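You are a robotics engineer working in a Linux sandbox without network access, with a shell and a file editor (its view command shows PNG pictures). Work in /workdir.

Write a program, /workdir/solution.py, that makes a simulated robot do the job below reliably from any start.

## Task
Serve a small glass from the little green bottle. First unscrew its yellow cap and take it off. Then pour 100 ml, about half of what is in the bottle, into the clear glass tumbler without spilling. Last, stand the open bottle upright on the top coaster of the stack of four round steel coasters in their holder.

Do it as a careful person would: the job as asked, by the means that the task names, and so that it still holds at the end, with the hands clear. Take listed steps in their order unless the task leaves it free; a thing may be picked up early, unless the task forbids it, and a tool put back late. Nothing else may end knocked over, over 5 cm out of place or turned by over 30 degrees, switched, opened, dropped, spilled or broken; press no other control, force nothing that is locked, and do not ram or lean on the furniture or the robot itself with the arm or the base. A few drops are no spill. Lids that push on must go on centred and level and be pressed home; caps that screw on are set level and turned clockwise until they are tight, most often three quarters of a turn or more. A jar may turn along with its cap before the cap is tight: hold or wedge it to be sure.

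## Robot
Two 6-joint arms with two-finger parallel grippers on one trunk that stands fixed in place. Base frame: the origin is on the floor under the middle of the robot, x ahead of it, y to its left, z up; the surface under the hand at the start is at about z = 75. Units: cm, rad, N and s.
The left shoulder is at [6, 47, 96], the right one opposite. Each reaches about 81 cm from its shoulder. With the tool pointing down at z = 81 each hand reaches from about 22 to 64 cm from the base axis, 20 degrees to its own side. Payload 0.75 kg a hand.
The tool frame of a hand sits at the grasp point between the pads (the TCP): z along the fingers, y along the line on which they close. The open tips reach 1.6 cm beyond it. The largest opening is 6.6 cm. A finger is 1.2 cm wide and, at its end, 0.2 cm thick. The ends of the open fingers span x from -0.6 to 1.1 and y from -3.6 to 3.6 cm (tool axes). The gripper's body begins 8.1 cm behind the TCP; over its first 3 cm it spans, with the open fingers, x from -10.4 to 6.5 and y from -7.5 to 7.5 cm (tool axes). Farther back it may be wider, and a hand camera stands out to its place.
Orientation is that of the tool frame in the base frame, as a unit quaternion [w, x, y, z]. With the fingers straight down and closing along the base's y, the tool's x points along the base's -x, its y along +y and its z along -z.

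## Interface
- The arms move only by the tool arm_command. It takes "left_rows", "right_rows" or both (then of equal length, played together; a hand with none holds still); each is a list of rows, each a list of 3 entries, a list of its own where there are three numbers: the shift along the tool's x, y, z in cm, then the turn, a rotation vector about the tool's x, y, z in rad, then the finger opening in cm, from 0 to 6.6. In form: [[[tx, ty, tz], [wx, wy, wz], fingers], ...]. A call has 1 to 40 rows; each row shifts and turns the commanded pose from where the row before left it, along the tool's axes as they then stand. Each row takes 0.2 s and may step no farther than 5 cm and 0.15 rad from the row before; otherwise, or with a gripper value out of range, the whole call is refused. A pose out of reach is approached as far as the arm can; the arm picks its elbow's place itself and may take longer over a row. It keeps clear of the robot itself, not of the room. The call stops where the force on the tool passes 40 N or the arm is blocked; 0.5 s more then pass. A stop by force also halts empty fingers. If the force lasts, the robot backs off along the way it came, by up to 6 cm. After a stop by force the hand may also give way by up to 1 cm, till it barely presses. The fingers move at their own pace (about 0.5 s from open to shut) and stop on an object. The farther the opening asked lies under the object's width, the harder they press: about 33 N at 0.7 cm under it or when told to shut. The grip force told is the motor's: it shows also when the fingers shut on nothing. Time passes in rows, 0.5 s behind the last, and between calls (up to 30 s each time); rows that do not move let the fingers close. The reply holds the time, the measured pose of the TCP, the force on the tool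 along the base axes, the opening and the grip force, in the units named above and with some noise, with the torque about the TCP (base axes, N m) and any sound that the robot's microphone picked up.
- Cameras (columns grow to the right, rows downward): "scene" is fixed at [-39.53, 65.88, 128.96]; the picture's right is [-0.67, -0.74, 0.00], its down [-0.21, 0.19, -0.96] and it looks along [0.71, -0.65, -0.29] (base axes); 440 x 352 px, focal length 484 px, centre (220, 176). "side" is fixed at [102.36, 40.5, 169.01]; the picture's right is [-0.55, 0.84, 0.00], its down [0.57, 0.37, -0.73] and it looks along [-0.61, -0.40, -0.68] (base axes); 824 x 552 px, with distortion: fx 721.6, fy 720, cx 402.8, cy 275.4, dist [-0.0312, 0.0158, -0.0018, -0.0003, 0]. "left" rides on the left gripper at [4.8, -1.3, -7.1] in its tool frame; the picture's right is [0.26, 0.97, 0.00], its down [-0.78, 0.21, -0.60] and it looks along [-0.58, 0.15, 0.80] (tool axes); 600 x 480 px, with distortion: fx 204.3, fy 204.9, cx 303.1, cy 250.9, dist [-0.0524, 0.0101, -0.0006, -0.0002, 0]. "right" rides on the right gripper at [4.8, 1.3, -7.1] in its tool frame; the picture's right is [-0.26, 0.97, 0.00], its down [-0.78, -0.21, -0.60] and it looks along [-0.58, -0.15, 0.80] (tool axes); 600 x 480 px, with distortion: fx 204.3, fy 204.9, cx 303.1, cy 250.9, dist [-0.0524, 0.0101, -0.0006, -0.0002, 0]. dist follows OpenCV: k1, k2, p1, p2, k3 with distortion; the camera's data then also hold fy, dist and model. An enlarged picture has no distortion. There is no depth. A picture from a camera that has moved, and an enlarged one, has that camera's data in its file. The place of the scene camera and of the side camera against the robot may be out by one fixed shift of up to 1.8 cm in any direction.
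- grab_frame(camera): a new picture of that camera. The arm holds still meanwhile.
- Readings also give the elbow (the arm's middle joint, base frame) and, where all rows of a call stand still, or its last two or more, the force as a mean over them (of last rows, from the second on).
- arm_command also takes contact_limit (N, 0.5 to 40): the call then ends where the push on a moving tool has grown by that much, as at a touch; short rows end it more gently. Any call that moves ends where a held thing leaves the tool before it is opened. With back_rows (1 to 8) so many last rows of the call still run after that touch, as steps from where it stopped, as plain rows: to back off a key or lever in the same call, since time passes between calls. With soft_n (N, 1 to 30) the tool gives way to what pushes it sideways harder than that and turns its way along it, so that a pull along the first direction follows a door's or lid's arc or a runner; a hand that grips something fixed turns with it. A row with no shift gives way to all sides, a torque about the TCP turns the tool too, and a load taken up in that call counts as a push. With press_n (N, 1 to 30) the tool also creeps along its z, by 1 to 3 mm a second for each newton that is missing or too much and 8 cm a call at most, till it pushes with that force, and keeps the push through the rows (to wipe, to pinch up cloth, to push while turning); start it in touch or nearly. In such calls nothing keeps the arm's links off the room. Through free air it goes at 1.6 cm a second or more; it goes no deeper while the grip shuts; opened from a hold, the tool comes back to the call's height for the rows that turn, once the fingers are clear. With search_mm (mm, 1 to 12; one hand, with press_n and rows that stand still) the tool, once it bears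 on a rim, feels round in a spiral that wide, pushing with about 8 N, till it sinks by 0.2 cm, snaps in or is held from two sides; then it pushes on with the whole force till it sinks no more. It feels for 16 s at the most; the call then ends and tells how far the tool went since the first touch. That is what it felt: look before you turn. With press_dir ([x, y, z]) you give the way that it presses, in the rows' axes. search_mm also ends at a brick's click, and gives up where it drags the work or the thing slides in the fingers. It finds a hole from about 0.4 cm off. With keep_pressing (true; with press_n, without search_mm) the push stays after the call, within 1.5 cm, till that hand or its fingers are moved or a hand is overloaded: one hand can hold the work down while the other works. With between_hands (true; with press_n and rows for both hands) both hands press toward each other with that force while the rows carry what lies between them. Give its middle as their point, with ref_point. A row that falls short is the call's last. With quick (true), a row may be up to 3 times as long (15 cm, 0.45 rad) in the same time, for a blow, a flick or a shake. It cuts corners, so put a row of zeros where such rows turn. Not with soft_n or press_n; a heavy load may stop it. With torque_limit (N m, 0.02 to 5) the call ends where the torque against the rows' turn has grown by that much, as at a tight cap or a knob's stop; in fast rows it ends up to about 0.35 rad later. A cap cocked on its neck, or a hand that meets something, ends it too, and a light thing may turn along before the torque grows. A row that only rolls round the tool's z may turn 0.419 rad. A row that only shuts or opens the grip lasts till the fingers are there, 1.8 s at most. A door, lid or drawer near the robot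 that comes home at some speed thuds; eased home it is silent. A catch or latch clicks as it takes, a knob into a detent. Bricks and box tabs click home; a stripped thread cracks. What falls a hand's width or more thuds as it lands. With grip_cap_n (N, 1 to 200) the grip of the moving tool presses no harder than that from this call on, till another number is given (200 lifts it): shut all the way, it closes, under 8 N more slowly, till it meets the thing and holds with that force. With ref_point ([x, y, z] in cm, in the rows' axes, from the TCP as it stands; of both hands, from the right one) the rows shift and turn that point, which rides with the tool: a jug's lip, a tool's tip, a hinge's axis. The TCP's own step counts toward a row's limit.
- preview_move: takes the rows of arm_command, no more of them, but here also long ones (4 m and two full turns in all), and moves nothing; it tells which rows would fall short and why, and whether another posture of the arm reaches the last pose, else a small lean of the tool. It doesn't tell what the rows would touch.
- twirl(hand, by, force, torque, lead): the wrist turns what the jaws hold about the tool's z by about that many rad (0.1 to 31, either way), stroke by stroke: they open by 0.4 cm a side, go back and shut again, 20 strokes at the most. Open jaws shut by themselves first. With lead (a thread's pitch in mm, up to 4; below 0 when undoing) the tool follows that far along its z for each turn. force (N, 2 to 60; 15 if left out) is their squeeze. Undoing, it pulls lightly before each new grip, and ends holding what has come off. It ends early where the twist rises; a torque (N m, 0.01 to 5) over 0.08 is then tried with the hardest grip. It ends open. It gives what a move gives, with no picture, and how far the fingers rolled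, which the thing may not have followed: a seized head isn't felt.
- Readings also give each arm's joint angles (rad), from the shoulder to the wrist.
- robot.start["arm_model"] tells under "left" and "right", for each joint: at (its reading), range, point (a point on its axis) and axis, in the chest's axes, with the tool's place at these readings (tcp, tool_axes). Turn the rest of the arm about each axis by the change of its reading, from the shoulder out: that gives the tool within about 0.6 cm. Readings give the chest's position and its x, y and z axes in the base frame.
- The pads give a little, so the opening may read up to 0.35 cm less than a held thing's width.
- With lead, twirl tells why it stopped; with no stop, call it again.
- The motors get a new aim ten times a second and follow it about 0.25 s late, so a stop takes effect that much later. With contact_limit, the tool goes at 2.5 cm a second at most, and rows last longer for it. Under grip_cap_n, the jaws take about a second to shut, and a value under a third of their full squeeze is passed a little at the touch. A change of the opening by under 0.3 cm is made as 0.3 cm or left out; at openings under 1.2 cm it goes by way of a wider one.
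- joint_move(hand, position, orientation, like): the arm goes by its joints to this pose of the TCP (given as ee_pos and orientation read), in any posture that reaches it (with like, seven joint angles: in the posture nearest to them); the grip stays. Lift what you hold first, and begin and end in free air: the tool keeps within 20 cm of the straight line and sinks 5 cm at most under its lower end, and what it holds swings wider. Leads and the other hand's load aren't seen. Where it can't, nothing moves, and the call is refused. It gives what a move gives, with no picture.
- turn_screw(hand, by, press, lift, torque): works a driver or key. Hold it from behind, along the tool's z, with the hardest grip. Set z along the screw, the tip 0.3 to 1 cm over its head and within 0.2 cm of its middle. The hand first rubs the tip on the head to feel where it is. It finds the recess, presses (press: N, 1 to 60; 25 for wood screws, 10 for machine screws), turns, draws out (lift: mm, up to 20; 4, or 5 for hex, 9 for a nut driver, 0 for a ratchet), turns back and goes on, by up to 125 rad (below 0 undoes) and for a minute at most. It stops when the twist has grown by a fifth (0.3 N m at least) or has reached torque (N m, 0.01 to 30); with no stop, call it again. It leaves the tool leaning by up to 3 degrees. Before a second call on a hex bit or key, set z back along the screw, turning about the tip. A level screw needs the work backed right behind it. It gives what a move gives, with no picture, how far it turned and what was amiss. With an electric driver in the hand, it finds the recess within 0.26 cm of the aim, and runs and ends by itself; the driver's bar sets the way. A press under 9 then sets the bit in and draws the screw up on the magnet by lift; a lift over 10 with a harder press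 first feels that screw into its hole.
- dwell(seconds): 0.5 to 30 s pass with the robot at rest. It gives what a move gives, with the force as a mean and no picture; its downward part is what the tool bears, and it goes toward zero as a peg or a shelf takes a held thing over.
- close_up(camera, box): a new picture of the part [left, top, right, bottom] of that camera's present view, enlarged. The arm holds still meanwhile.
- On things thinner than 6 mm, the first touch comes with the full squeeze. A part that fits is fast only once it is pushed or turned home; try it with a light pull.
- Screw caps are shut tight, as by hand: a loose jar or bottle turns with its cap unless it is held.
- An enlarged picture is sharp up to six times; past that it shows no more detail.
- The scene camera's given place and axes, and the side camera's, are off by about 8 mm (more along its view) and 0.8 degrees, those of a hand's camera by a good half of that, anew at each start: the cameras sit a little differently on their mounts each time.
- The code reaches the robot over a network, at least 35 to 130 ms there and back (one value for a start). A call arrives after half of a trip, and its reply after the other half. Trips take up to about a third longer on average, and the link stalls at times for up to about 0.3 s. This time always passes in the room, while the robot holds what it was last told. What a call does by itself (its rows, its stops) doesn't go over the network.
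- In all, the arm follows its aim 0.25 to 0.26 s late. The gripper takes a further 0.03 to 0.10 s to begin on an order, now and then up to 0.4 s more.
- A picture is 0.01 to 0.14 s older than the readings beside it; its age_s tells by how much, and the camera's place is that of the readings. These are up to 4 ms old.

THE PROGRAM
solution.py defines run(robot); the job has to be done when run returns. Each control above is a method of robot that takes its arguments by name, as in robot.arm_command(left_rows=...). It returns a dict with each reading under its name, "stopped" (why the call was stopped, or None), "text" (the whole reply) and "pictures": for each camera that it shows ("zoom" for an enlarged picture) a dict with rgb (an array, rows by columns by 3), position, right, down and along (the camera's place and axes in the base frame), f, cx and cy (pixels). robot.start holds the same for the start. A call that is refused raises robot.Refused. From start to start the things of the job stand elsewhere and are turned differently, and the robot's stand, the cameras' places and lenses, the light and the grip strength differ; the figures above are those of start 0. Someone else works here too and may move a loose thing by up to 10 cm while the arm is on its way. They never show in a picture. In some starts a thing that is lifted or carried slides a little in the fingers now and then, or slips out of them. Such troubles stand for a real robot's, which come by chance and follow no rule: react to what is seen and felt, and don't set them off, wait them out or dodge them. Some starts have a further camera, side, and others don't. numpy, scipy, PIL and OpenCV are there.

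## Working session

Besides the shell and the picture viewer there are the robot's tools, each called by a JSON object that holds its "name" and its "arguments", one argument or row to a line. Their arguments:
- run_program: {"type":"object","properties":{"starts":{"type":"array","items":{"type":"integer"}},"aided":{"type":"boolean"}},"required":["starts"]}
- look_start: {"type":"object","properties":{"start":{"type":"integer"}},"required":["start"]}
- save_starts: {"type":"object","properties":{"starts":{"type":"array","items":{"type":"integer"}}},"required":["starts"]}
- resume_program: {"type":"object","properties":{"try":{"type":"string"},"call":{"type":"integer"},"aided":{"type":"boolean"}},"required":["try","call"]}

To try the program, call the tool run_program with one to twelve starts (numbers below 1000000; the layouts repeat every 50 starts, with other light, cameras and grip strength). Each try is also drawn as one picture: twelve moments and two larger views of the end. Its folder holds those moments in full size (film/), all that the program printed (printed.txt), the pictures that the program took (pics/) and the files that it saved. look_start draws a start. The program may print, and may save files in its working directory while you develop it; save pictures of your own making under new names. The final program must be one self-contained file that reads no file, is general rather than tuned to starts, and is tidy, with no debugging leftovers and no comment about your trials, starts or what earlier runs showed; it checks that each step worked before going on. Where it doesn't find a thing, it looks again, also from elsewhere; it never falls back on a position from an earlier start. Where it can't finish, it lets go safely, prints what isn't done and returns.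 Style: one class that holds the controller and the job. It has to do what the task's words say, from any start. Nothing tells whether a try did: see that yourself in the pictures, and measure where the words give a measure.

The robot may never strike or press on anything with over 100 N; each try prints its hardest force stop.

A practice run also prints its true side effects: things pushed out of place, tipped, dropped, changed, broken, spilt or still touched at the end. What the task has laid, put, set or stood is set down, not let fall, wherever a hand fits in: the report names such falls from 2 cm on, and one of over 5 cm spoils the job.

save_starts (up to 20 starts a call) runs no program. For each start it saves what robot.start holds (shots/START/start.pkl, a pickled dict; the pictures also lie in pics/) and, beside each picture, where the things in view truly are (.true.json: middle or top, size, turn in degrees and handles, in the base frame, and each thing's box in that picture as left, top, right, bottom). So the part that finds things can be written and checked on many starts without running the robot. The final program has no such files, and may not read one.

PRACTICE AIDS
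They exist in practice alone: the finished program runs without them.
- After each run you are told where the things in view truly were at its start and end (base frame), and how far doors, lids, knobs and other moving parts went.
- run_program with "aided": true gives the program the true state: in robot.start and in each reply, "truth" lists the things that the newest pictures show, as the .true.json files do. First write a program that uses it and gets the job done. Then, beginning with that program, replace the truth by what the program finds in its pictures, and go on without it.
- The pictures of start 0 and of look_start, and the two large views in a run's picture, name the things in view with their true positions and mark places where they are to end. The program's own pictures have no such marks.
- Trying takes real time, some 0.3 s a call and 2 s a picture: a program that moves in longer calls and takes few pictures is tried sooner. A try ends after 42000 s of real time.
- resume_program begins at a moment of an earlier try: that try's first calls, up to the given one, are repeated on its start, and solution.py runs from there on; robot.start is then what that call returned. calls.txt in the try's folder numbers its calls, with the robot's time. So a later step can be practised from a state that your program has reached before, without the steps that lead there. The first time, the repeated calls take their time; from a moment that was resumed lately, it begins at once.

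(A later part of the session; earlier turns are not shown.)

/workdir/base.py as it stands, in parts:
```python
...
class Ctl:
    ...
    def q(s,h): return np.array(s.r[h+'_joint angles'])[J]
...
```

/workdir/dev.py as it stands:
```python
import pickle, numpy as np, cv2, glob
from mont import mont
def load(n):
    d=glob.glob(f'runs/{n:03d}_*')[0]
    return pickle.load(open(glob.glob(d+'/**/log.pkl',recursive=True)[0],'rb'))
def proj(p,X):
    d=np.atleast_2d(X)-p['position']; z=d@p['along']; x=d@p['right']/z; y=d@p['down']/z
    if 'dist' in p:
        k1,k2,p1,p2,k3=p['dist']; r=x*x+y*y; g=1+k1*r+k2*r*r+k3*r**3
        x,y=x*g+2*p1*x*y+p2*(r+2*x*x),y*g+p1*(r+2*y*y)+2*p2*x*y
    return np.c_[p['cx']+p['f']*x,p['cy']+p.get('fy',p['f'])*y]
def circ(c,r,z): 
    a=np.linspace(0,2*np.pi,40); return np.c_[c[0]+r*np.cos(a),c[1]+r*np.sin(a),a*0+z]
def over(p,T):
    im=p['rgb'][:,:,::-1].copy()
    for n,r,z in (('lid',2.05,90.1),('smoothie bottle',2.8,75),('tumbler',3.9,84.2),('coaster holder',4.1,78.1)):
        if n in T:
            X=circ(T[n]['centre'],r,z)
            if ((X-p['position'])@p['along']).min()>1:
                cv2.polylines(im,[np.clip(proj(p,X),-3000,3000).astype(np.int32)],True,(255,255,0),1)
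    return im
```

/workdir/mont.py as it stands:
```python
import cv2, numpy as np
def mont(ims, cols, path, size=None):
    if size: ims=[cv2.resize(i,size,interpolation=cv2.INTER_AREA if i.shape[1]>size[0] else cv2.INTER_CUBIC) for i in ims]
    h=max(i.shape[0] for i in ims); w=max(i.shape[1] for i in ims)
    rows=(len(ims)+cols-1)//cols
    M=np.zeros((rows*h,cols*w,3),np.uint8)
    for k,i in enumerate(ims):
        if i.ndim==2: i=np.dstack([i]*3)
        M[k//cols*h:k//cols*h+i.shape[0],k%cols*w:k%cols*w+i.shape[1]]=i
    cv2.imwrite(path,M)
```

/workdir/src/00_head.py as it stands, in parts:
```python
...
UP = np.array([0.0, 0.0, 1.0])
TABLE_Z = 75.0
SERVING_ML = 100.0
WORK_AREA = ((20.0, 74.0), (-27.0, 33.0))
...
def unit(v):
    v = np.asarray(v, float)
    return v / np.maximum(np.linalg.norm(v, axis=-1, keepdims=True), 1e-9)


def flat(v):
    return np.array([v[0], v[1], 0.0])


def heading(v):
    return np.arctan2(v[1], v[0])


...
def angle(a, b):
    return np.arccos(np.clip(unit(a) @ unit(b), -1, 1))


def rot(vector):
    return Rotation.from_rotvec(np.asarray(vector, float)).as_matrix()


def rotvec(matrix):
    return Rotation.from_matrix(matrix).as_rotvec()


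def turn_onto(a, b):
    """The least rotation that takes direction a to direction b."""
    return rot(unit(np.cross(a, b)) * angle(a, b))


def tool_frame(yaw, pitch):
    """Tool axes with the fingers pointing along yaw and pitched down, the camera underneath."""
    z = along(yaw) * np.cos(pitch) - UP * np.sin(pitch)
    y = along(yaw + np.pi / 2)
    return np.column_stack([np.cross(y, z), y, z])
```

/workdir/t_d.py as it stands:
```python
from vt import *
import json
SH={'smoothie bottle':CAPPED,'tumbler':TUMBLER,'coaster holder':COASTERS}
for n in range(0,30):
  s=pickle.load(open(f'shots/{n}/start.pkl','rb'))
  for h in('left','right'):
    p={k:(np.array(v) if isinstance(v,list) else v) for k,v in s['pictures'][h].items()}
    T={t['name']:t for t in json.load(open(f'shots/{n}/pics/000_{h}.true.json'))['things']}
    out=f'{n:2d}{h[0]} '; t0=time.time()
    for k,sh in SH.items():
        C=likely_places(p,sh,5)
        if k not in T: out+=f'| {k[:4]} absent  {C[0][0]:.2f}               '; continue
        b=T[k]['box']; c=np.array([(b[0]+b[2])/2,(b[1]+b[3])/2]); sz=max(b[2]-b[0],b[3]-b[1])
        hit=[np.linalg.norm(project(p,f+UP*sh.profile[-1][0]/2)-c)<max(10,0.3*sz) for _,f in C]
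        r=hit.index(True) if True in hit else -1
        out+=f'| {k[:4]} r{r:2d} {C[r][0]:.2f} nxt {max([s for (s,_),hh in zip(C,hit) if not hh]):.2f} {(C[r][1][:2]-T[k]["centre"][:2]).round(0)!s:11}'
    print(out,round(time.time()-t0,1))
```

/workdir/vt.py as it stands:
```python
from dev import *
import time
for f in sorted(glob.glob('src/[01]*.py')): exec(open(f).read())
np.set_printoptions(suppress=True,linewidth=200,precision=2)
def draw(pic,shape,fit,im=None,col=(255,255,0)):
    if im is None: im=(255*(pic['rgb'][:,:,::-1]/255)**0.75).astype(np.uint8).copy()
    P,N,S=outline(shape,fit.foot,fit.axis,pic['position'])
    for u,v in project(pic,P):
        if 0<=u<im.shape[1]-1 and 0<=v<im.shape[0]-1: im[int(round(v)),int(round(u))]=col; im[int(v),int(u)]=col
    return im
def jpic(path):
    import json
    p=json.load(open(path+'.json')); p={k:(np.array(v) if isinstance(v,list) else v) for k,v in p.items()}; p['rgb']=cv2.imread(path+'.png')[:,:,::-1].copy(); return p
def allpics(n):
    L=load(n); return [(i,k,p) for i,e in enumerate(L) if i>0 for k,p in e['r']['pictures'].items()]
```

```bash
cd /workdir && sed -i "s/if k not in T: out/if k not in T or 'box' not in T[k]: out/" t_d.py && python3 t_d.py
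```

```text
 0l | smoo r-1 0.26 nxt 0.32 [ -6. -14.]| tumb r 0 0.44 nxt 0.42 [-1.  0.]  | coas r 0 0.70 nxt 0.40 [-2.  1.]   0.9
 0r | smoo absent  0.34               | tumb r 0 0.50 nxt 0.42 [-1.  0.]  | coas r 0 0.38 nxt 0.32 [-0.  1.]   1.0
 1l | smoo r 0 0.76 nxt 0.31 [ 1. -0.]  | tumb absent  0.39               | coas r 0 0.69 nxt 0.41 [ 0. -0.]   1.0
 1r | smoo r 0 0.73 nxt 0.32 [-0.  1.]  | tumb r 0 0.39 nxt 0.38 [1. 2.]    | coas r 0 0.71 nxt 0.40 [-1.  1.]   1.0
 2l | smoo r 0 0.72 nxt 0.44 [-1. -1.]  | tumb absent  0.46               | coas r 0 0.70 nxt 0.40 [-1. -1.]   1.1
 2r | smoo r 0 0.46 nxt 0.40 [1. 1.]    | tumb r 1 0.34 nxt 0.35 [2. 1.]    | coas r 1 0.33 nxt 0.35 [0. 2.]     1.1
 3l | smoo r 0 0.54 nxt 0.42 [-3. -2.]  | tumb r-1 0.31 nxt 0.42 [ 9. 14.]  | coas r 0 0.71 nxt 0.35 [-3. -2.]   0.8
 3r | smoo r 0 0.64 nxt 0.52 [ 0. -0.]  | tumb r 0 0.38 nxt 0.34 [ 1. -1.]  | coas r 0 0.33 nxt 0.31 [ 0. -1.]   1.0
 4l | smoo r 0 0.64 nxt 0.37 [ 0. -1.]  | tumb r 3 0.29 nxt 0.40 [-1. -0.]  | coas r 0 0.69 nxt 0.34 [-2. -1.]   1.0
 4r | smoo r 0 0.67 nxt 0.41 [ 2. -0.]  | tumb r-1 0.24 nxt 0.32 [ 25. -31.]| coas r 0 0.62 nxt 0.27 [3. 0.]     1.1
 5l | smoo r 1 0.35 nxt 0.40 [1. 1.]    | tumb r-1 0.25 nxt 0.44 [3. 7.]    | coas r 0 0.69 nxt 0.40 [1. 1.]     1.0
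 5r | smoo r-1 0.27 nxt 0.30 [-11. -16.]| tumb r 0 0.49 nxt 0.31 [ 1. -1.]  | coas r-1 0.24 nxt 0.33 [  5. -40.] 1.0
 6l | smoo r 0 0.65 nxt 0.38 [-1.  1.]  | tumb r-1 0.26 nxt 0.40 [ 7. -1.]  | coas r 0 0.68 nxt 0.36 [ 1. -0.]   1.0
 6r | smoo r 0 0.75 nxt 0.38 [0. 1.]    | tumb r-1 0.28 nxt 0.41 [ -1. -15.]| coas r 0 0.73 nxt 0.41 [-1.  1.]   0.8
 7l | smoo r 0 0.70 nxt 0.39 [-0. -0.]  | tumb r 0 0.52 nxt 0.47 [ 0. -1.]  | coas r 0 0.71 nxt 0.40 [ 1. -1.]   1.0
 7r | smoo r 0 0.63 nxt 0.32 [-1.  0.]  | tumb r-1 0.27 nxt 0.39 [-24.  -1.]| coas r 0 0.60 nxt 0.40 [0. 0.]     0.9
 8l | smoo r-1 0.28 nxt 0.35 [12. 24.]  | tumb absent  0.43               | coas r 0 0.71 nxt 0.38 [-1. -1.]   0.9
 8r | smoo r 0 0.45 nxt 0.43 [ 1. -2.]  | tumb r 2 0.35 nxt 0.39 [ 2. -3.]  | coas r 0 0.67 nxt 0.34 [ 1. -3.]   0.9
 9l | smoo r 0 0.48 nxt 0.36 [-0.  2.]  | tumb absent  0.42               | coas r 0 0.61 nxt 0.24 [-1.  2.]   0.9
 9r | smoo r-1 0.31 nxt 0.35 [-24. -10.]| tumb r-1 0.24 nxt 0.33 [-11.  15.]| coas r 0 0.65 nxt 0.27 [-0. -2.]   0.9
10l | smoo r 0 0.33 nxt 0.30 [ 1. -1.]  | tumb r 3 0.30 nxt 0.45 [ 1. -1.]  | coas r 0 0.73 nxt 0.46 [ 1. -0.]   1.0
10r | smoo r 2 0.34 nxt 0.38 [-1.  0.]  | tumb r 0 0.50 nxt 0.39 [0. 0.]    | coas r 0 0.52 nxt 0.40 [-1. -1.]   1.0
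11l | smoo r 0 0.59 nxt 0.36 [ 1. -0.]  | tumb r-1 0.26 nxt 0.41 [13. 21.]  | coas r 0 0.68 nxt 0.38 [ 2. -0.]   1.0
11r | smoo r 0 0.74 nxt 0.51 [1. 0.]    | tumb r 2 0.33 nxt 0.40 [1. 0.]    | coas r 3 0.33 nxt 0.39 [0. 0.]     1.0
12l | smoo r 0 0.67 nxt 0.45 [1. 1.]    | tumb r 4 0.32 nxt 0.44 [-4.  0.]  | coas r 0 0.69 nxt 0.36 [-0.  1.]   0.9
12r | smoo r 0 0.41 nxt 0.37 [0. 1.]    | tumb r 0 0.51 nxt 0.40 [1. 1.]    | coas r 0 0.70 nxt 0.35 [1. 2.]     0.9
13l | smoo r 0 0.62 nxt 0.40 [3. 1.]    | tumb r 0 0.47 nxt 0.46 [5. 1.]    | coas r 0 0.70 nxt 0.40 [4. 2.]     1.0
13r | smoo r 0 0.78 nxt 0.32 [ 1. -0.]  | tumb r-1 0.23 nxt 0.40 [ -9. -22.]| coas r 0 0.63 nxt 0.42 [ 1. -1.]   0.9
14l | smoo r 0 0.71 nxt 0.34 [-1.  1.]  | tumb r-1 0.21 nxt 0.40 [ 7. 12.]  | coas r 0 0.70 nxt 0.36 [-0.  0.]   1.0
14r | smoo r 0 0.73 nxt 0.45 [-1. -1.]  | tumb r-1 0.31 nxt 0.36 [-16.   5.]| coas r 0 0.71 nxt 0.34 [-2. -1.]   0.9
15l | smoo r 0 0.55 nxt 0.31 [-0.  1.]  | tumb absent  0.47               | coas r 0 0.68 nxt 0.35 [-0.  1.]   1.0
15r | smoo r 0 0.51 nxt 0.37 [ 0. -0.]  | tumb r-1 0.29 nxt 0.34 [ 12. -25.]| coas r 0 0.72 nxt 0.30 [0. 0.]     0.9
16l | smoo r 0 0.74 nxt 0.46 [-1. -2.]  | tumb absent  0.50               | coas r 0 0.72 nxt 0.36 [-2. -2.]   0.9
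16r | smoo r 0 0.56 nxt 0.29 [ 0. -0.]  | tumb r 0 0.48 nxt 0.37 [ 1. -0.]  | coas absent  0.35                0.9
17l | smoo r 0 0.67 nxt 0.34 [-1. -0.]  | tumb r-1 0.28 nxt 0.49 [14. 14.]  | coas r 0 0.65 nxt 0.36 [-1. -0.]   0.8
17r | smoo absent  0.33               | tumb r 0 0.41 nxt 0.32 [4. 2.]    | coas r-1 0.25 nxt 0.34 [ 10. -46.] 1.0
18l | smoo r 0 0.50 nxt 0.31 [-0.  1.]  | tumb r 0 0.49 nxt 0.45 [-0.  1.]  | coas r 0 0.70 nxt 0.42 [-0.  1.]   1.0
18r | smoo r 0 0.64 nxt 0.42 [ 0. -1.]  | tumb absent  0.35               | coas r 0 0.68 nxt 0.32 [ 0. -1.]   0.9
19l | smoo r 0 0.76 nxt 0.45 [-1.  0.]  | tumb r-1 0.28 nxt 0.40 [-16. -11.]| coas r 0 0.71 nxt 0.37 [-1. -0.]   1.0
19r | smoo r 0 0.70 nxt 0.38 [-1. -1.]  | tumb absent  0.32               | coas r 0 0.62 nxt 0.31 [-3. -2.]   0.9
20l | smoo r-1 0.32 nxt 0.40 [-5. 23.]  | tumb absent  0.44               | coas r 0 0.71 nxt 0.33 [-0. -2.]   1.0
20r | smoo r 0 0.69 nxt 0.56 [ 3. -0.]  | tumb r 1 0.34 nxt 0.39 [ 5. -0.]  | coas r 1 0.37 nxt 0.44 [5. 2.]     1.0
21l | smoo r 0 0.56 nxt 0.42 [1. 1.]    | tumb r-1 0.28 nxt 0.41 [ 0. 16.]  | coas r 0 0.68 nxt 0.33 [2. 0.]     1.0
21r | smoo r 0 0.69 nxt 0.44 [-0. -0.]  | tumb r-1 0.26 nxt 0.33 [-4. 15.]  | coas r 0 0.70 nxt 0.36 [ 0. -1.]   0.8
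22l | smoo r 0 0.73 nxt 0.50 [-0. -2.]  | tumb absent  0.47               | coas r 0 0.69 nxt 0.35 [ 0. -2.]   1.0
22r | smoo r 0 0.73 nxt 0.39 [1. 1.]    | tumb r-1 0.27 nxt 0.39 [-6.  2.]  | coas r 1 0.38 nxt 0.43 [1. 2.]     1.0
23l | smoo r 0 0.70 nxt 0.39 [-2.  1.]  | tumb r-1 0.27 nxt 0.41 [ 6. 26.]  | coas r 0 0.70 nxt 0.35 [-1.  1.]   1.0
23r | smoo r 0 0.66 nxt 0.34 [ 0. -2.]  | tumb r 0 0.43 nxt 0.30 [ 1. -1.]  | coas r 0 0.51 nxt 0.32 [-1. -2.]   1.0
24l | smoo r 0 0.35 nxt 0.32 [-1.  1.]  | tumb absent  0.48               | coas r 0 0.70 nxt 0.45 [-1.  1.]   1.1
24r | smoo r-1 0.29 nxt 0.35 [ 10. -10.]| tumb r 0 0.39 nxt 0.35 [ 3. -2.]  | coas r 0 0.66 nxt 0.29 [ 3. -2.]   1.1
25l | smoo r-1 0.27 nxt 0.34 [ 1. 20.]  | tumb absent  0.39               | coas r 0 0.70 nxt 0.39 [0. 1.]     1.0
25r | smoo r 0 0.58 nxt 0.34 [ 2. -1.]  | tumb r 0 0.47 nxt 0.27 [ 3. -2.]  | coas r 0 0.54 nxt 0.30 [ 3. -1.]   1.1
26l | smoo r 0 0.73 nxt 0.44 [-2.  0.]  | tumb r-1 0.29 nxt 0.47 [-14.   6.]| coas r 0 0.70 nxt 0.32 [-1. -0.]   0.9
26r | smoo r-1 0.27 nxt 0.37 [32. 25.]  | tumb r 0 0.48 nxt 0.38 [ 1. -1.]  | coas r-1 0.29 nxt 0.33 [  7. -45.] 1.0
27l | smoo r 0 0.68 nxt 0.48 [-2. -2.]  | tumb r-1 0.29 nxt 0.43 [-14. -14.]| coas r 0 0.72 nxt 0.37 [-2. -1.]   1.0
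27r | smoo r 0 0.64 nxt 0.32 [0. 1.]    | tumb absent  0.35               | coas r 0 0.68 nxt 0.30 [0. 2.]     0.9
28l | smoo r 1 0.31 nxt 0.37 [-0.  1.]  | tumb r-1 0.28 nxt 0.41 [14.  0.]  | coas r 0 0.64 nxt 0.30 [ 4. -0.]   1.0
28r | smoo r 0 0.68 nxt 0.47 [-1.  2.]  | tumb r 0 0.39 nxt 0.33 [-1.  3.]  | coas r 0 0.46 nxt 0.38 [-3.  3.]   1.1
29l | smoo r 0 0.75 nxt 0.36 [ 0. -1.]  | tumb absent  0.40               | coas r 0 0.72 nxt 0.38 [ 0. -0.]   1.0
29r | smoo r 0 0.72 nxt 0.37 [-0.  0.]  | tumb r 0 0.41 nxt 0.39 [0. 1.]    | coas r-1 0.29 nxt 0.39 [ 11. -18.] 1.0
```

```bash
cd /workdir && df -h . | tail -1; du -sh runs/*; ls runs/009_start1/pics | head -12; cat runs/009_start1/pics/*zoom*.json | head -c 900; echo; head -60 runs/009_start1/calls.txt | cut -c1-200 | tail -20; python3 - <<'E'
from dev import *
L=load(9)
for e in L:
    if e['name']=='arm_command': print(e['r']['t'],e['r']['left_force'],round(np.linalg.norm(e['r']['left_force'])),e['r']['right_force'],e['r']['left_joint angles'])
print(L[20]['r']['text'])
E
```

```text
/dev/vda        252G  1.7G   80G   3% /
5.7M	runs/003_start4
7.5M	runs/004_start4
29M	runs/005_start4
37M	runs/006_start1
30M	runs/007_start1
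5.0M	runs/008_start1
46M	runs/009_start1
078_right.json
078_right.png
079_right.json
079_right.png
080_zoom.json
080_zoom.png
084_left.json
084_left.png
088_left.json
088_left.png
089_right.json
089_right.png
{"position": [64.3, -27.19, 89.67], "right": [-0.9038, 0.3553, 0.2388], "down": [0.1627, -0.2307, 0.9593], "along": [0.3959, 0.9058, 0.1506], "f": 359.8, "cx": 67.2, "cy": 470.9, "age_s": 0.047}{"position": [64.38, -27.19, 89.64], "right": [-0.9037, 0.3571, 0.2361], "down": [0.1589, -0.2322, 0.9596], "along": [0.3975, 0.9047, 0.1531], "f": 321.2, "cx": 98.6, "cy": 420.4, "age_s": 0.054}{"position": [64.39, -27.19, 89.59], "right": [-0.9035, 0.3575, 0.2364], "down": [0.159, -0.2325, 0.9595], "along": [0.398, 0.9045, 0.1531], "f": 452.2, "cx": 176.0, "cy": 591.7, "age_s": 0.039}{"position": [64.41, -27.2, 89.54], "right": [-0.9031, 0.3579, 0.2374], "down": [0.1598, -0.2331, 0.9593], "along": [0.3986, 0.9042, 0.1533], "f": 452.2, "cx": 176.0, "cy": 591.7, "age_s": 0.025}{"position": [64.41, -27.2, 89.5], "right": [-0.9029, 0.358, 0.2379], "down": [0.1603, -0.2331, 0.9592], "along": [0.3989,
41 56.7 s arm_command
42 58.7 s arm_command
43 60.7 s arm_command
44 62.7 s arm_command
45 63.9 s arm_command
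46 65.1 s arm_command
47 66.5 s arm_command
48 68.5 s arm_command
49 73.7 s arm_command
50 76.1 s arm_command
51 77.1 s arm_command
52 78.1 s arm_command
53 79.0 s arm_command
54 80.0 s arm_command
55 81.0 s arm_command
56 82.0 s arm_command
57 83.0 s arm_command
58 84.2 s arm_command
59 86.6 s arm_command
60 89.2 s arm_command
65.1 [-0.6, 0.4, -2.8] 3 [-3.1, -7.2, -8.3] [1.058, 0.693, 0.0, 2.03, -0.007, -0.887, 0.002]
66.5 [6.5, -11.8, -20.4] 24 [-2.2, -4.8, -8.4] [1.058, 0.634, 0.0, 2.047, -0.007, -0.826, 0.002]
68.5 [4.9, -9.6, -19.8] 23 [2.9, 3.0, -4.6] [1.058, 0.485, 0.0, 2.496, -0.009, -1.133, 0.002]
73.7 [3.2, -6.8, -17.4] 19 [7.4, 11.3, -0.5] [1.056, 0.483, 0.0, 2.499, -0.01, -1.134, 0.002]
76.1 [1.3, -6.0, -17.0] 18 [2.9, 6.3, 5.2] [1.054, 0.482, 0.0, 2.499, -0.01, -1.134, 0.002]
77.1 [1.5, -5.5, -16.3] 17 [2.8, 5.2, 5.6] [1.054, 0.482, 0.0, 2.501, -0.01, -1.134, 0.002]
78.1 [1.6, -4.9, -16.2] 17 [3.2, 5.3, 5.1] [1.054, 0.48, 0.0, 2.501, -0.01, -1.134, 0.002]
79.0 [1.3, -4.6, -15.7] 16 [3.2, 4.3, 4.6] [1.054, 0.48, 0.0, 2.501, -0.01, -1.134, 0.002]
80.0 [1.7, -4.2, -15.0] 16 [-0.1, -0.5, 4.6] [1.054, 0.48, 0.0, 2.501, -0.01, -1.136, 0.002]
81.0 [1.2, -4.0, -15.0] 16 [0.0, -0.2, 5.0] [1.054, 0.48, 0.0, 2.501, -0.01, -1.136, 0.002]
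82.0 [1.0, -4.6, -15.7] 16 [-0.5, -0.7, 4.7] [1.054, 0.478, 0.0, 2.501, -0.01, -1.136, 0.002]
83.0 [0.2, -3.9, -15.0] 16 [-1.7, -2.5, 5.3] [1.054, 0.478, 0.0, 2.501, -0.01, -1.136, 0.002]
84.2 [1.3, -3.2, -14.7] 15 [-1.5, -1.4, 4.1] [1.054, 0.478, 0.0, 2.503, -0.01, -1.136, 0.002]
86.6 [1.1, -2.3, -13.8] 14 [-1.1, -3.4, -8.9] [1.054, 0.476, 0.0, 2.503, -0.01, -1.136, 0.002]
89.2 [-0.1, -2.5, -13.3] 14 [16.3, 12.8, 3.5] [1.054, 0.476, 0.0, 2.503, -0.012, -1.136, 0.002]
93.4 [1.0, -2.7, -13.5] 14 [-31.4, -6.2, 2.5] [1.054, 0.475, 0.0, 2.503, -0.012, -1.136, 0.002]
95.1 [7.7, -9.8, -19.4] 23 [-24.5, -5.8, 3.1] [1.056, 0.188, 0.0, 2.522, -0.01, -0.869, -0.002]
100.7 [-21.5, 25.0, 2.4] 33 [-16.7, -4.0, 2.8] [0.867, 1.04, 0.0, 0.965, -0.012, -0.175, 0.021]
103.2 [-14.6, 17.4, 0.7] 23 [-14.6, -1.9, 2.8] [0.862, 1.045, 0.0, 0.955, -0.01, -0.168, 0.438]
104.2 [-19.4, 23.5, 7.4] 31 [-13.2, -2.5, 2.8] [0.862, 1.084, 0.0, 0.922, 0.005, -0.187, 0.433]
105.2 [-18.5, 19.5, 11.9] 29 [-12.9, -2.5, 3.7] [0.864, 1.087, 0.0, 0.92, 0.03, -0.194, 0.401]
108.1 [-16.9, 20.4, 12.4] 29 [-10.6, -2.5, 3.2] [0.864, 1.096, 0.0, 0.904, -0.042, -0.223, 0.628]
113.0 [-12.6, 13.7, 1.9] 19 [-7.7, -2.3, 2.0] [0.88, 1.133, 0.0, 0.897, -0.026, -0.201, 0.81]
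116.8 [-21.6, 27.6, 4.6] 35 [-6.4, -0.8, 1.9] [0.88, 1.14, 0.0, 0.89, -0.038, -0.195, 0.902]
120.7 [-20.4, 27.2, 3.1] 34 [-5.7, -0.6, 2.2] [0.883, 1.147, 0.0, 0.878, -0.021, -0.192, 0.981]
124.5 [-20.4, 27.2, 5.5] 34 [-4.8, -1.7, 1.1] [0.887, 1.152, 0.0, 0.869, -0.042, -0.19, 1.082]
128.2 [-20.1, 28.1, 3.8] 35 [-4.4, -0.8, 2.1] [0.888, 1.157, 0.0, 0.855, -0.01, -0.178, 1.122]
131.9 [-12.7, 14.7, 3.3] 20 [-5.0, -1.6, 1.6] [0.89, 1.157, 0.0, 0.85, -0.014, -0.175, 1.197]
135.6 [-19.5, 23.8, 1.4] 31 [-3.8, -0.1, 1.3] [0.894, 1.159, 0.0, 0.845, -0.031, -0.169, 1.279]
139.0 [-10.0, 13.8, 0.2] 17 [-4.1, -0.8, 1.2] [0.894, 1.161, 0.0, 0.836, -0.042, -0.161, 1.339]
142.5 [-21.7, 27.2, 3.2] 35 [-3.0, -1.3, 0.5] [0.892, 1.161, 0.0, 0.824, -0.037, -0.147, 1.391]
t: 95.1
left_ee_pos: [27.21, 9.28, 91.75]
left_orientation: [0.523, 0.405, 0.685, -0.305]
left_force: [7.7, -9.8, -19.4]
left_moment: [-0.32, -0.24, -0.06]
left_gripper_width: 5.03
left_grip_force: 33.5
left_joint angles: [1.056, 0.188, 0.0, 2.522, -0.01, -0.869, -0.002]
left_elbow: [11.72, 36.99, 124.41]
right_ee_pos: [67.71, -19.26, 90.8]
right_orientation: [0.413, -0.518, 0.675, 0.324]
right_force: [-24.5, -5.8, 3.1]
right_moment: [-0.12, 0.09, 0.32]
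right_gripper_width: 5.96
right_grip_force: 0.1
right_joint angles: [0.182, 1.04, 0.0, 0.74, 1.15, 1.094, -1.562]
right_elbow: [34.4, -41.82, 106.01]
left joints allow a turn about the tool's z of: [2.967, -2.967]
chest position: [-0.0, 0.0, 96.02]
chest axes: [[1.0, 0.0, 0.0], [0.0, 1.0, 0.0], [0.0, 0.0, 1.0]]
```

```bash
cd /workdir
cat > src/15_arm.py <<'E'
def arm_geometry(start, hand):
    """Shoulder, link lengths and limits; joints count as yaw, lift, elbow, twist, bend and roll."""
    model = start["arm_model"][hand]
    points, axes = np.array(model["point"]), np.array(model["axis"])
    links = np.diff([points[1], points[3], points[5], model["tcp"]], axis=0)
    signs = np.sign([axes[0] @ UP, 1, 1, axes[4] @ links[1], 1, axes[6] @ links[2]])
    crook = angle(links[0], UP) * np.sign(links[0] @ links[1]) - model["at"][1]
    zero = np.array([0, crook, -crook, 0, 0, 0])
    limits = np.array(model["range"])[JOINTS] + zero[:, None]
    return Record(shoulder=points[1] + start["chest position"], lengths=np.linalg.norm(links, axis=1),
                  signs=signs, zero=zero, low=limits[:, 0], high=limits[:, 1])


def forward(arm, q):
    """Position and axes of the tool at these joint angles."""
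    upper = rot(UP * q[0]) @ rot([0, q[1], 0])
    fore = upper @ rot([0, q[2], 0])
    axes = fore @ rot(UP * q[3]) @ rot([0, q[4], 0]) @ rot(UP * q[5])
    return arm.shoulder + arm.lengths @ np.array([upper[:, 2], fore[:, 2], axes[:, 2]]), axes


def inverse(arm, position, axes):
    """Joint angles for a pose, with the forearm twisted by less than a right angle."""
    upper, fore, hand = arm.lengths
    wrist = position - hand * axes[:, 2] - arm.shoulder
    elbow = np.arccos(np.clip((wrist @ wrist - upper ** 2 - fore ** 2) / (2 * upper * fore), -1, 1))
    lift = angle(wrist, UP) - np.arctan2(fore * np.sin(elbow), upper + fore * np.cos(elbow))
    rest = (rot(UP * heading(wrist)) @ rot([0, lift + elbow, 0])).T @ axes
    x, y, z = rest[:, 2]
    twist = np.arctan(x * y / (x * x + 1e-5))
    bend = np.arctan2(x * np.cos(twist) + y * np.sin(twist), z)
    roll = heading(((rot(UP * twist) @ rot([0, bend, 0])).T @ rest)[:, 0])
    return np.array([heading(wrist), lift, elbow, twist, bend, roll])


def in_range(arm, q, margin=0.03):
    return bool(np.all((q > arm.low + margin) & (q < arm.high - margin)))


E
sed -i 's/^SERVING_ML = 100.0/SERVING_ML = 100.0\nJOINTS = [0, 1, 3, 4, 5, 6]\nFRICTION = deg([0.12, 0.75, 0.4, 0.3, 0.3, 0.3])/' src/00_head.py
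cat > t_k.py <<'E'
from vt import *
for n in (0,2,3,7,12,20):
    s=pickle.load(open(f'shots/{n}/start.pkl','rb'))
    for h in('left','right'):
        a=arm_geometry(s,h); q=np.array(s[h+'_joint angles'])[JOINTS]*a.signs+a.zero
        p,R=forward(a,q); w,x,y,z=s[h+'_orientation']; R0=Rotation.from_quat([x,y,z,w]).as_matrix()
        print(n,h,a.shoulder,a.lengths,a.signs,np.degrees(a.zero[1]).round(2),p-s[h+'_ee_pos'],np.degrees(rotvec(R@R0.T)),np.abs(inverse(a,p,R)-q).max().round(5))
L=load(9); a=arm_geometry(L[0]['r'],'left')
for e in L[::6]:
    s=e['last']; h='left'; q=np.array(s[h+'_joint angles'])[JOINTS]*a.signs+a.zero; p,R=forward(a,q); w,x,y,z=s[h+'_orientation']; R0=Rotation.from_quat([x,y,z,w]).as_matrix()
    print(p-s[h+'_ee_pos'],np.degrees(rotvec(R@R0.T)),np.abs(inverse(a,p,R)-q).max().round(5))
print(a.low,a.high)
E
python3 t_k.py
```

```text
0 left [ 6. 47. 96.] [30.59 30.   19.97] [-1.  1.  1. -1.  1. -1.] 11.22 [ 0.02 -0.    0.01] [0.09 0.1  0.  ] 0.0
0 right [  6. -47.  96.] [30.58 29.99 19.97] [1. 1. 1. 1. 1. 1.] 11.24 [ 0.01 -0.01  0.03] [0.04 0.11 0.06] 0.0
2 left [ 6.   47.01 96.01] [30.59 30.   19.98] [-1.  1.  1. -1.  1. -1.] 11.22 [-0.06 -0.01  0.06] [-0.05  0.01  0.  ] 0.0
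2 right [  6.   -46.99  96.01] [30.59 30.   19.97] [1. 1. 1. 1. 1. 1.] 11.23 [-0.01  0.01  0.01] [-0.04  0.04 -0.  ] 0.0
3 left [ 6.01 47.01 95.99] [30.59 30.   19.97] [-1.  1.  1. -1.  1. -1.] 11.23 [ 0.01  0.   -0.02] [ 0.08  0.05 -0.11] 0.0
3 right [  6.01 -46.99  95.99] [30.58 30.   19.97] [1. 1. 1. 1. 1. 1.] 11.23 [-0.   -0.    0.04] [0.15 0.08 0.02] 0.0
7 left [ 5.99 47.   96.  ] [30.58 30.   19.98] [-1.  1.  1. -1.  1. -1.] 11.22 [-0.02 -0.02 -0.03] [ 0.05  0.   -0.11] 0.0
7 right [  5.99 -47.    96.  ] [30.59 30.   19.97] [1. 1. 1. 1. 1. 1.] 11.22 [-0.07 -0.02  0.01] [-0.01  0.2   0.12] 0.0
12 left [ 5.98 47.   95.99] [30.59 30.   19.98] [-1.  1.  1. -1.  1. -1.] 11.24 [-0.06  0.   -0.04] [ 0.17  0.09 -0.11] 0.0
12 right [  5.98 -47.    95.99] [30.59 29.99 19.97] [1. 1. 1. 1. 1. 1.] 11.23 [-0.07 -0.    0.06] [-0.06 -0.06  0.12] 0.0
20 left [ 5.99 47.01 96.  ] [30.58 30.   19.98] [-1.  1.  1. -1.  1. -1.] 11.23 [ 0.01 -0.01 -0.06] [0.07 0.18 0.  ] 0.0
20 right [  5.99 -46.99  96.  ] [30.58 30.01 19.97] [1. 1. 1. 1. 1. 1.] 11.22 [0.01 0.   0.02] [ 0.06 -0.04 -0.06] 0.0
[-0.    0.01 -0.05] [ 0.09 -0.06 -0.11] 0.0
[ 0.04  0.05 -0.05] [0.11 0.13 0.08] 0.0
[ 0.04 -0.02  0.06] [0.03 0.02 0.08] 0.0
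[-0.02  0.02 -0.04] [0.15 0.07 0.03] 0.0
[-0.02  0.01 -0.04] [ 0.14  0.06 -0.06] 0.0
[ 0.   -0.04  0.07] [ 0.09 -0.02  0.04] 1e-05
[-0.02 -0.03  0.04] [ 0.03  0.01 -0.05] 1e-05
[0.07 0.01 0.11] [ 0.   -0.11  0.07] 0.0
[-0.07 -0.04  0.  ] [-0.01 -0.03 -0.07] 1e-05
[ 0.03  0.04 -0.04] [0.1  0.06 0.02] 1e-05
[0.05 0.03 0.04] [ 0.1  -0.03 -0.08] 1e-05
[ 0.02 -0.03  0.05] [ 0.01 -0.07 -0.05] 2e-05
[ 0.02 -0.03  0.05] [ 0.01 -0.07 -0.05] 2e-05
[-3.05 -1.62 -0.16 -3.05 -1.83 -3.05] [3.05 1.42 2.91 3.05 2.2  3.05]
```

```bash
cd /workdir && cat > t_p.py <<'E'
from vt import *
import json
print({tuple(t['foot_top_z']) for f in glob.glob('shots/*/pics/*.true.json') for t in json.load(open(f))['things'] if t['name'] in('smoothie bottle','tumbler','coaster holder')})
p=deg(12)
F=[(0.4+sx*(0.6+0.27*t),sy*(2.55+o*min(0.3+0.45*t,2.3)),1.6-t) for t in np.arange(0,9.7,0.25) for sx in(-1,0,1) for sy in(-1,1) for o in (0,1)]
F+=[(x,y,z) for x in(-3.5,0,3.5) for y in np.linspace(-7.5,7.5,11) for z in(-8.1,-11.1)]+[(x,y,z) for x in(-10.4,-8,-6) for y in(-2.2,2.2) for z in(-8.1,-11)]
F=np.array(F); a=np.array([-np.cos(p),0,-np.sin(p)])
H,Rr=np.array([r[:2] for r in UNCAPPED.profile]).T; B=turn_onto(UP,a)
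bot=np.array([B@[np.interp(h,H,Rr)*np.cos(t),np.interp(h,H,Rr)*np.sin(t),h-7.6] for h in np.arange(0,14.81,0.2) for t in np.linspace(0,2*np.pi,24)])
for short in (0.8,1.3):
  for phi in (0,10,20,30,40,45,50,55,60,65,70,75,80,85,90,100):
    R=tool_frame(0,p)@rot([0,0,-deg(phi)]); ax=R@a; th=np.arccos(ax[2]); d=unit(flat(ax)) if phi else np.array([0,1,0]); dn=d*np.cos(th)-UP*np.sin(th)
    lip=ax*(13.5-7.6)+1.7*dn; out=[]
    for X in (F,bot):
        Y=X@R.T-lip-short*d; e=np.maximum(0,np.hypot(Y[:,0],Y[:,1])-3.95); m=1.3; k=e<m
        out.append((np.sqrt(m*m-e[k]**2)-Y[k,2]).max(initial=0))
    h=max(out); tcp=-lip-short*d+UP*h
    print(short,phi,round(np.degrees(th)),np.round(out,1),'tcp',tcp,'lowest',round(((np.vstack([F,bot])@R.T)[:,2]+tcp[2]+84.2).min(),1))
E
python3 t_p.py
```

```text
{(75.0, 89.8), (75.0, 84.2), (75.0, 78.6)}/workdir/t_p.py:12: RuntimeWarning: invalid value encountered in arccos
  R=tool_frame(0,p)@rot([0,0,-deg(phi)]); ax=R@a; th=np.arccos(ax[2]); d=unit(flat(ax)) if phi else np.array([0,1,0]); dn=d*np.cos(th)-UP*np.sin(th)
Traceback (most recent call last):
  File "/workdir/t_p.py", line 18, in <module>
    print(short,phi,round(np.degrees(th)),np.round(out,1),'tcp',tcp,'lowest',round(((np.vstack([F,bot])@R.T)[:,2]+tcp[2]+84.2).min(),1))
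                    ~~~~~^^^^^^^^^^^^^^^^
ValueError: cannot convert float NaN to integer
```

```bash
cd /workdir && sed -i 's/np.arccos(ax\[2\])/np.arccos(min(1,ax[2]))/' t_p.py && python3 t_p.py
```

```text
{(75.0, 89.8), (75.0, 84.2), (75.0, 78.6)}
0.8 0 0 [ 8.8 14.8] tcp [-0.  -2.5  8.9] lowest 85.5
0.8 10 10 [ 9.2 14.7] tcp [ 0.06 -3.48  9.16] lowest 85.5
0.8 20 20 [ 9.4 13.9] tcp [ 0.16 -4.37  8.93] lowest 85.2
0.8 30 29 [ 9.3 10.4] tcp [ 0.29 -5.16  6.08] lowest 82.6
0.8 40 39 [8.6 7.6] tcp [ 0.44 -5.82  5.11] lowest 82.0
0.8 45 44 [8.  6.7] tcp [ 0.53 -6.1   4.91] lowest 82.1
0.8 50 49 [7.  5.9] tcp [ 0.61 -6.33  4.44] lowest 81.9
0.8 55 54 [6.5 5.2] tcp [ 0.71 -6.52  4.41] lowest 82.3
0.8 60 59 [5.8 4.7] tcp [ 0.8  -6.67  4.12] lowest 81.9
0.8 65 63 [5.5 4.2] tcp [ 0.9  -6.78  4.36] lowest 82.1
0.8 70 68 [5.1 3.7] tcp [ 1.   -6.84  4.48] lowest 82.3
0.8 75 73 [4.6 3.3] tcp [ 1.09 -6.85  4.46] lowest 82.4
0.8 80 78 [3.8 2.9] tcp [ 1.19 -6.82  4.18] lowest 82.2
0.8 85 83 [0.  2.5] tcp [ 1.29 -6.75  3.45] lowest 81.7
0.8 90 88 [0.  2.2] tcp [ 1.38 -6.63  3.63] lowest 82.2
0.8 100 97 [0.  1.6] tcp [ 1.55 -6.26  3.99] lowest 82.1
1.3 0 0 [ 8.8 14.8] tcp [-0.  -3.   8.9] lowest 85.5
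1.3 10 10 [ 9.2 14.7] tcp [ 0.07 -3.98  9.16] lowest 85.5
1.3 20 20 [ 9.4 13.5] tcp [ 0.18 -4.87  8.52] lowest 84.8
1.3 30 29 [9.2 9.5] tcp [ 0.32 -5.66  5.19] lowest 81.7
1.3 40 39 [8.4 7. ] tcp [ 0.48 -6.32  4.86] lowest 81.8
1.3 45 44 [7.4 6.1] tcp [ 0.57 -6.6   4.33] lowest 81.5
1.3 50 49 [6.8 5.4] tcp [ 0.66 -6.83  4.22] lowest 81.7
1.3 55 54 [6.  4.9] tcp [ 0.76 -7.02  3.86] lowest 81.7
1.3 60 59 [5.7 4.3] tcp [ 0.86 -7.17  4.06] lowest 81.9
1.3 65 63 [5.3 3.8] tcp [ 0.96 -7.27  4.18] lowest 82.0
1.3 70 68 [4.7 3.4] tcp [ 1.07 -7.33  4.11] lowest 81.9
1.3 75 73 [0. 3.] tcp [ 1.17 -7.35  2.89] lowest 80.8
1.3 80 78 [0.  2.6] tcp [ 1.28 -7.31  3.06] lowest 81.1
1.3 85 83 [0.  2.3] tcp [ 1.38 -7.24  3.24] lowest 81.5
1.3 90 88 [0. 2.] tcp [ 1.48 -7.12  3.44] lowest 82.0
1.3 100 97 [0.  1.6] tcp [ 1.67 -6.74  3.99] lowest 82.1
```

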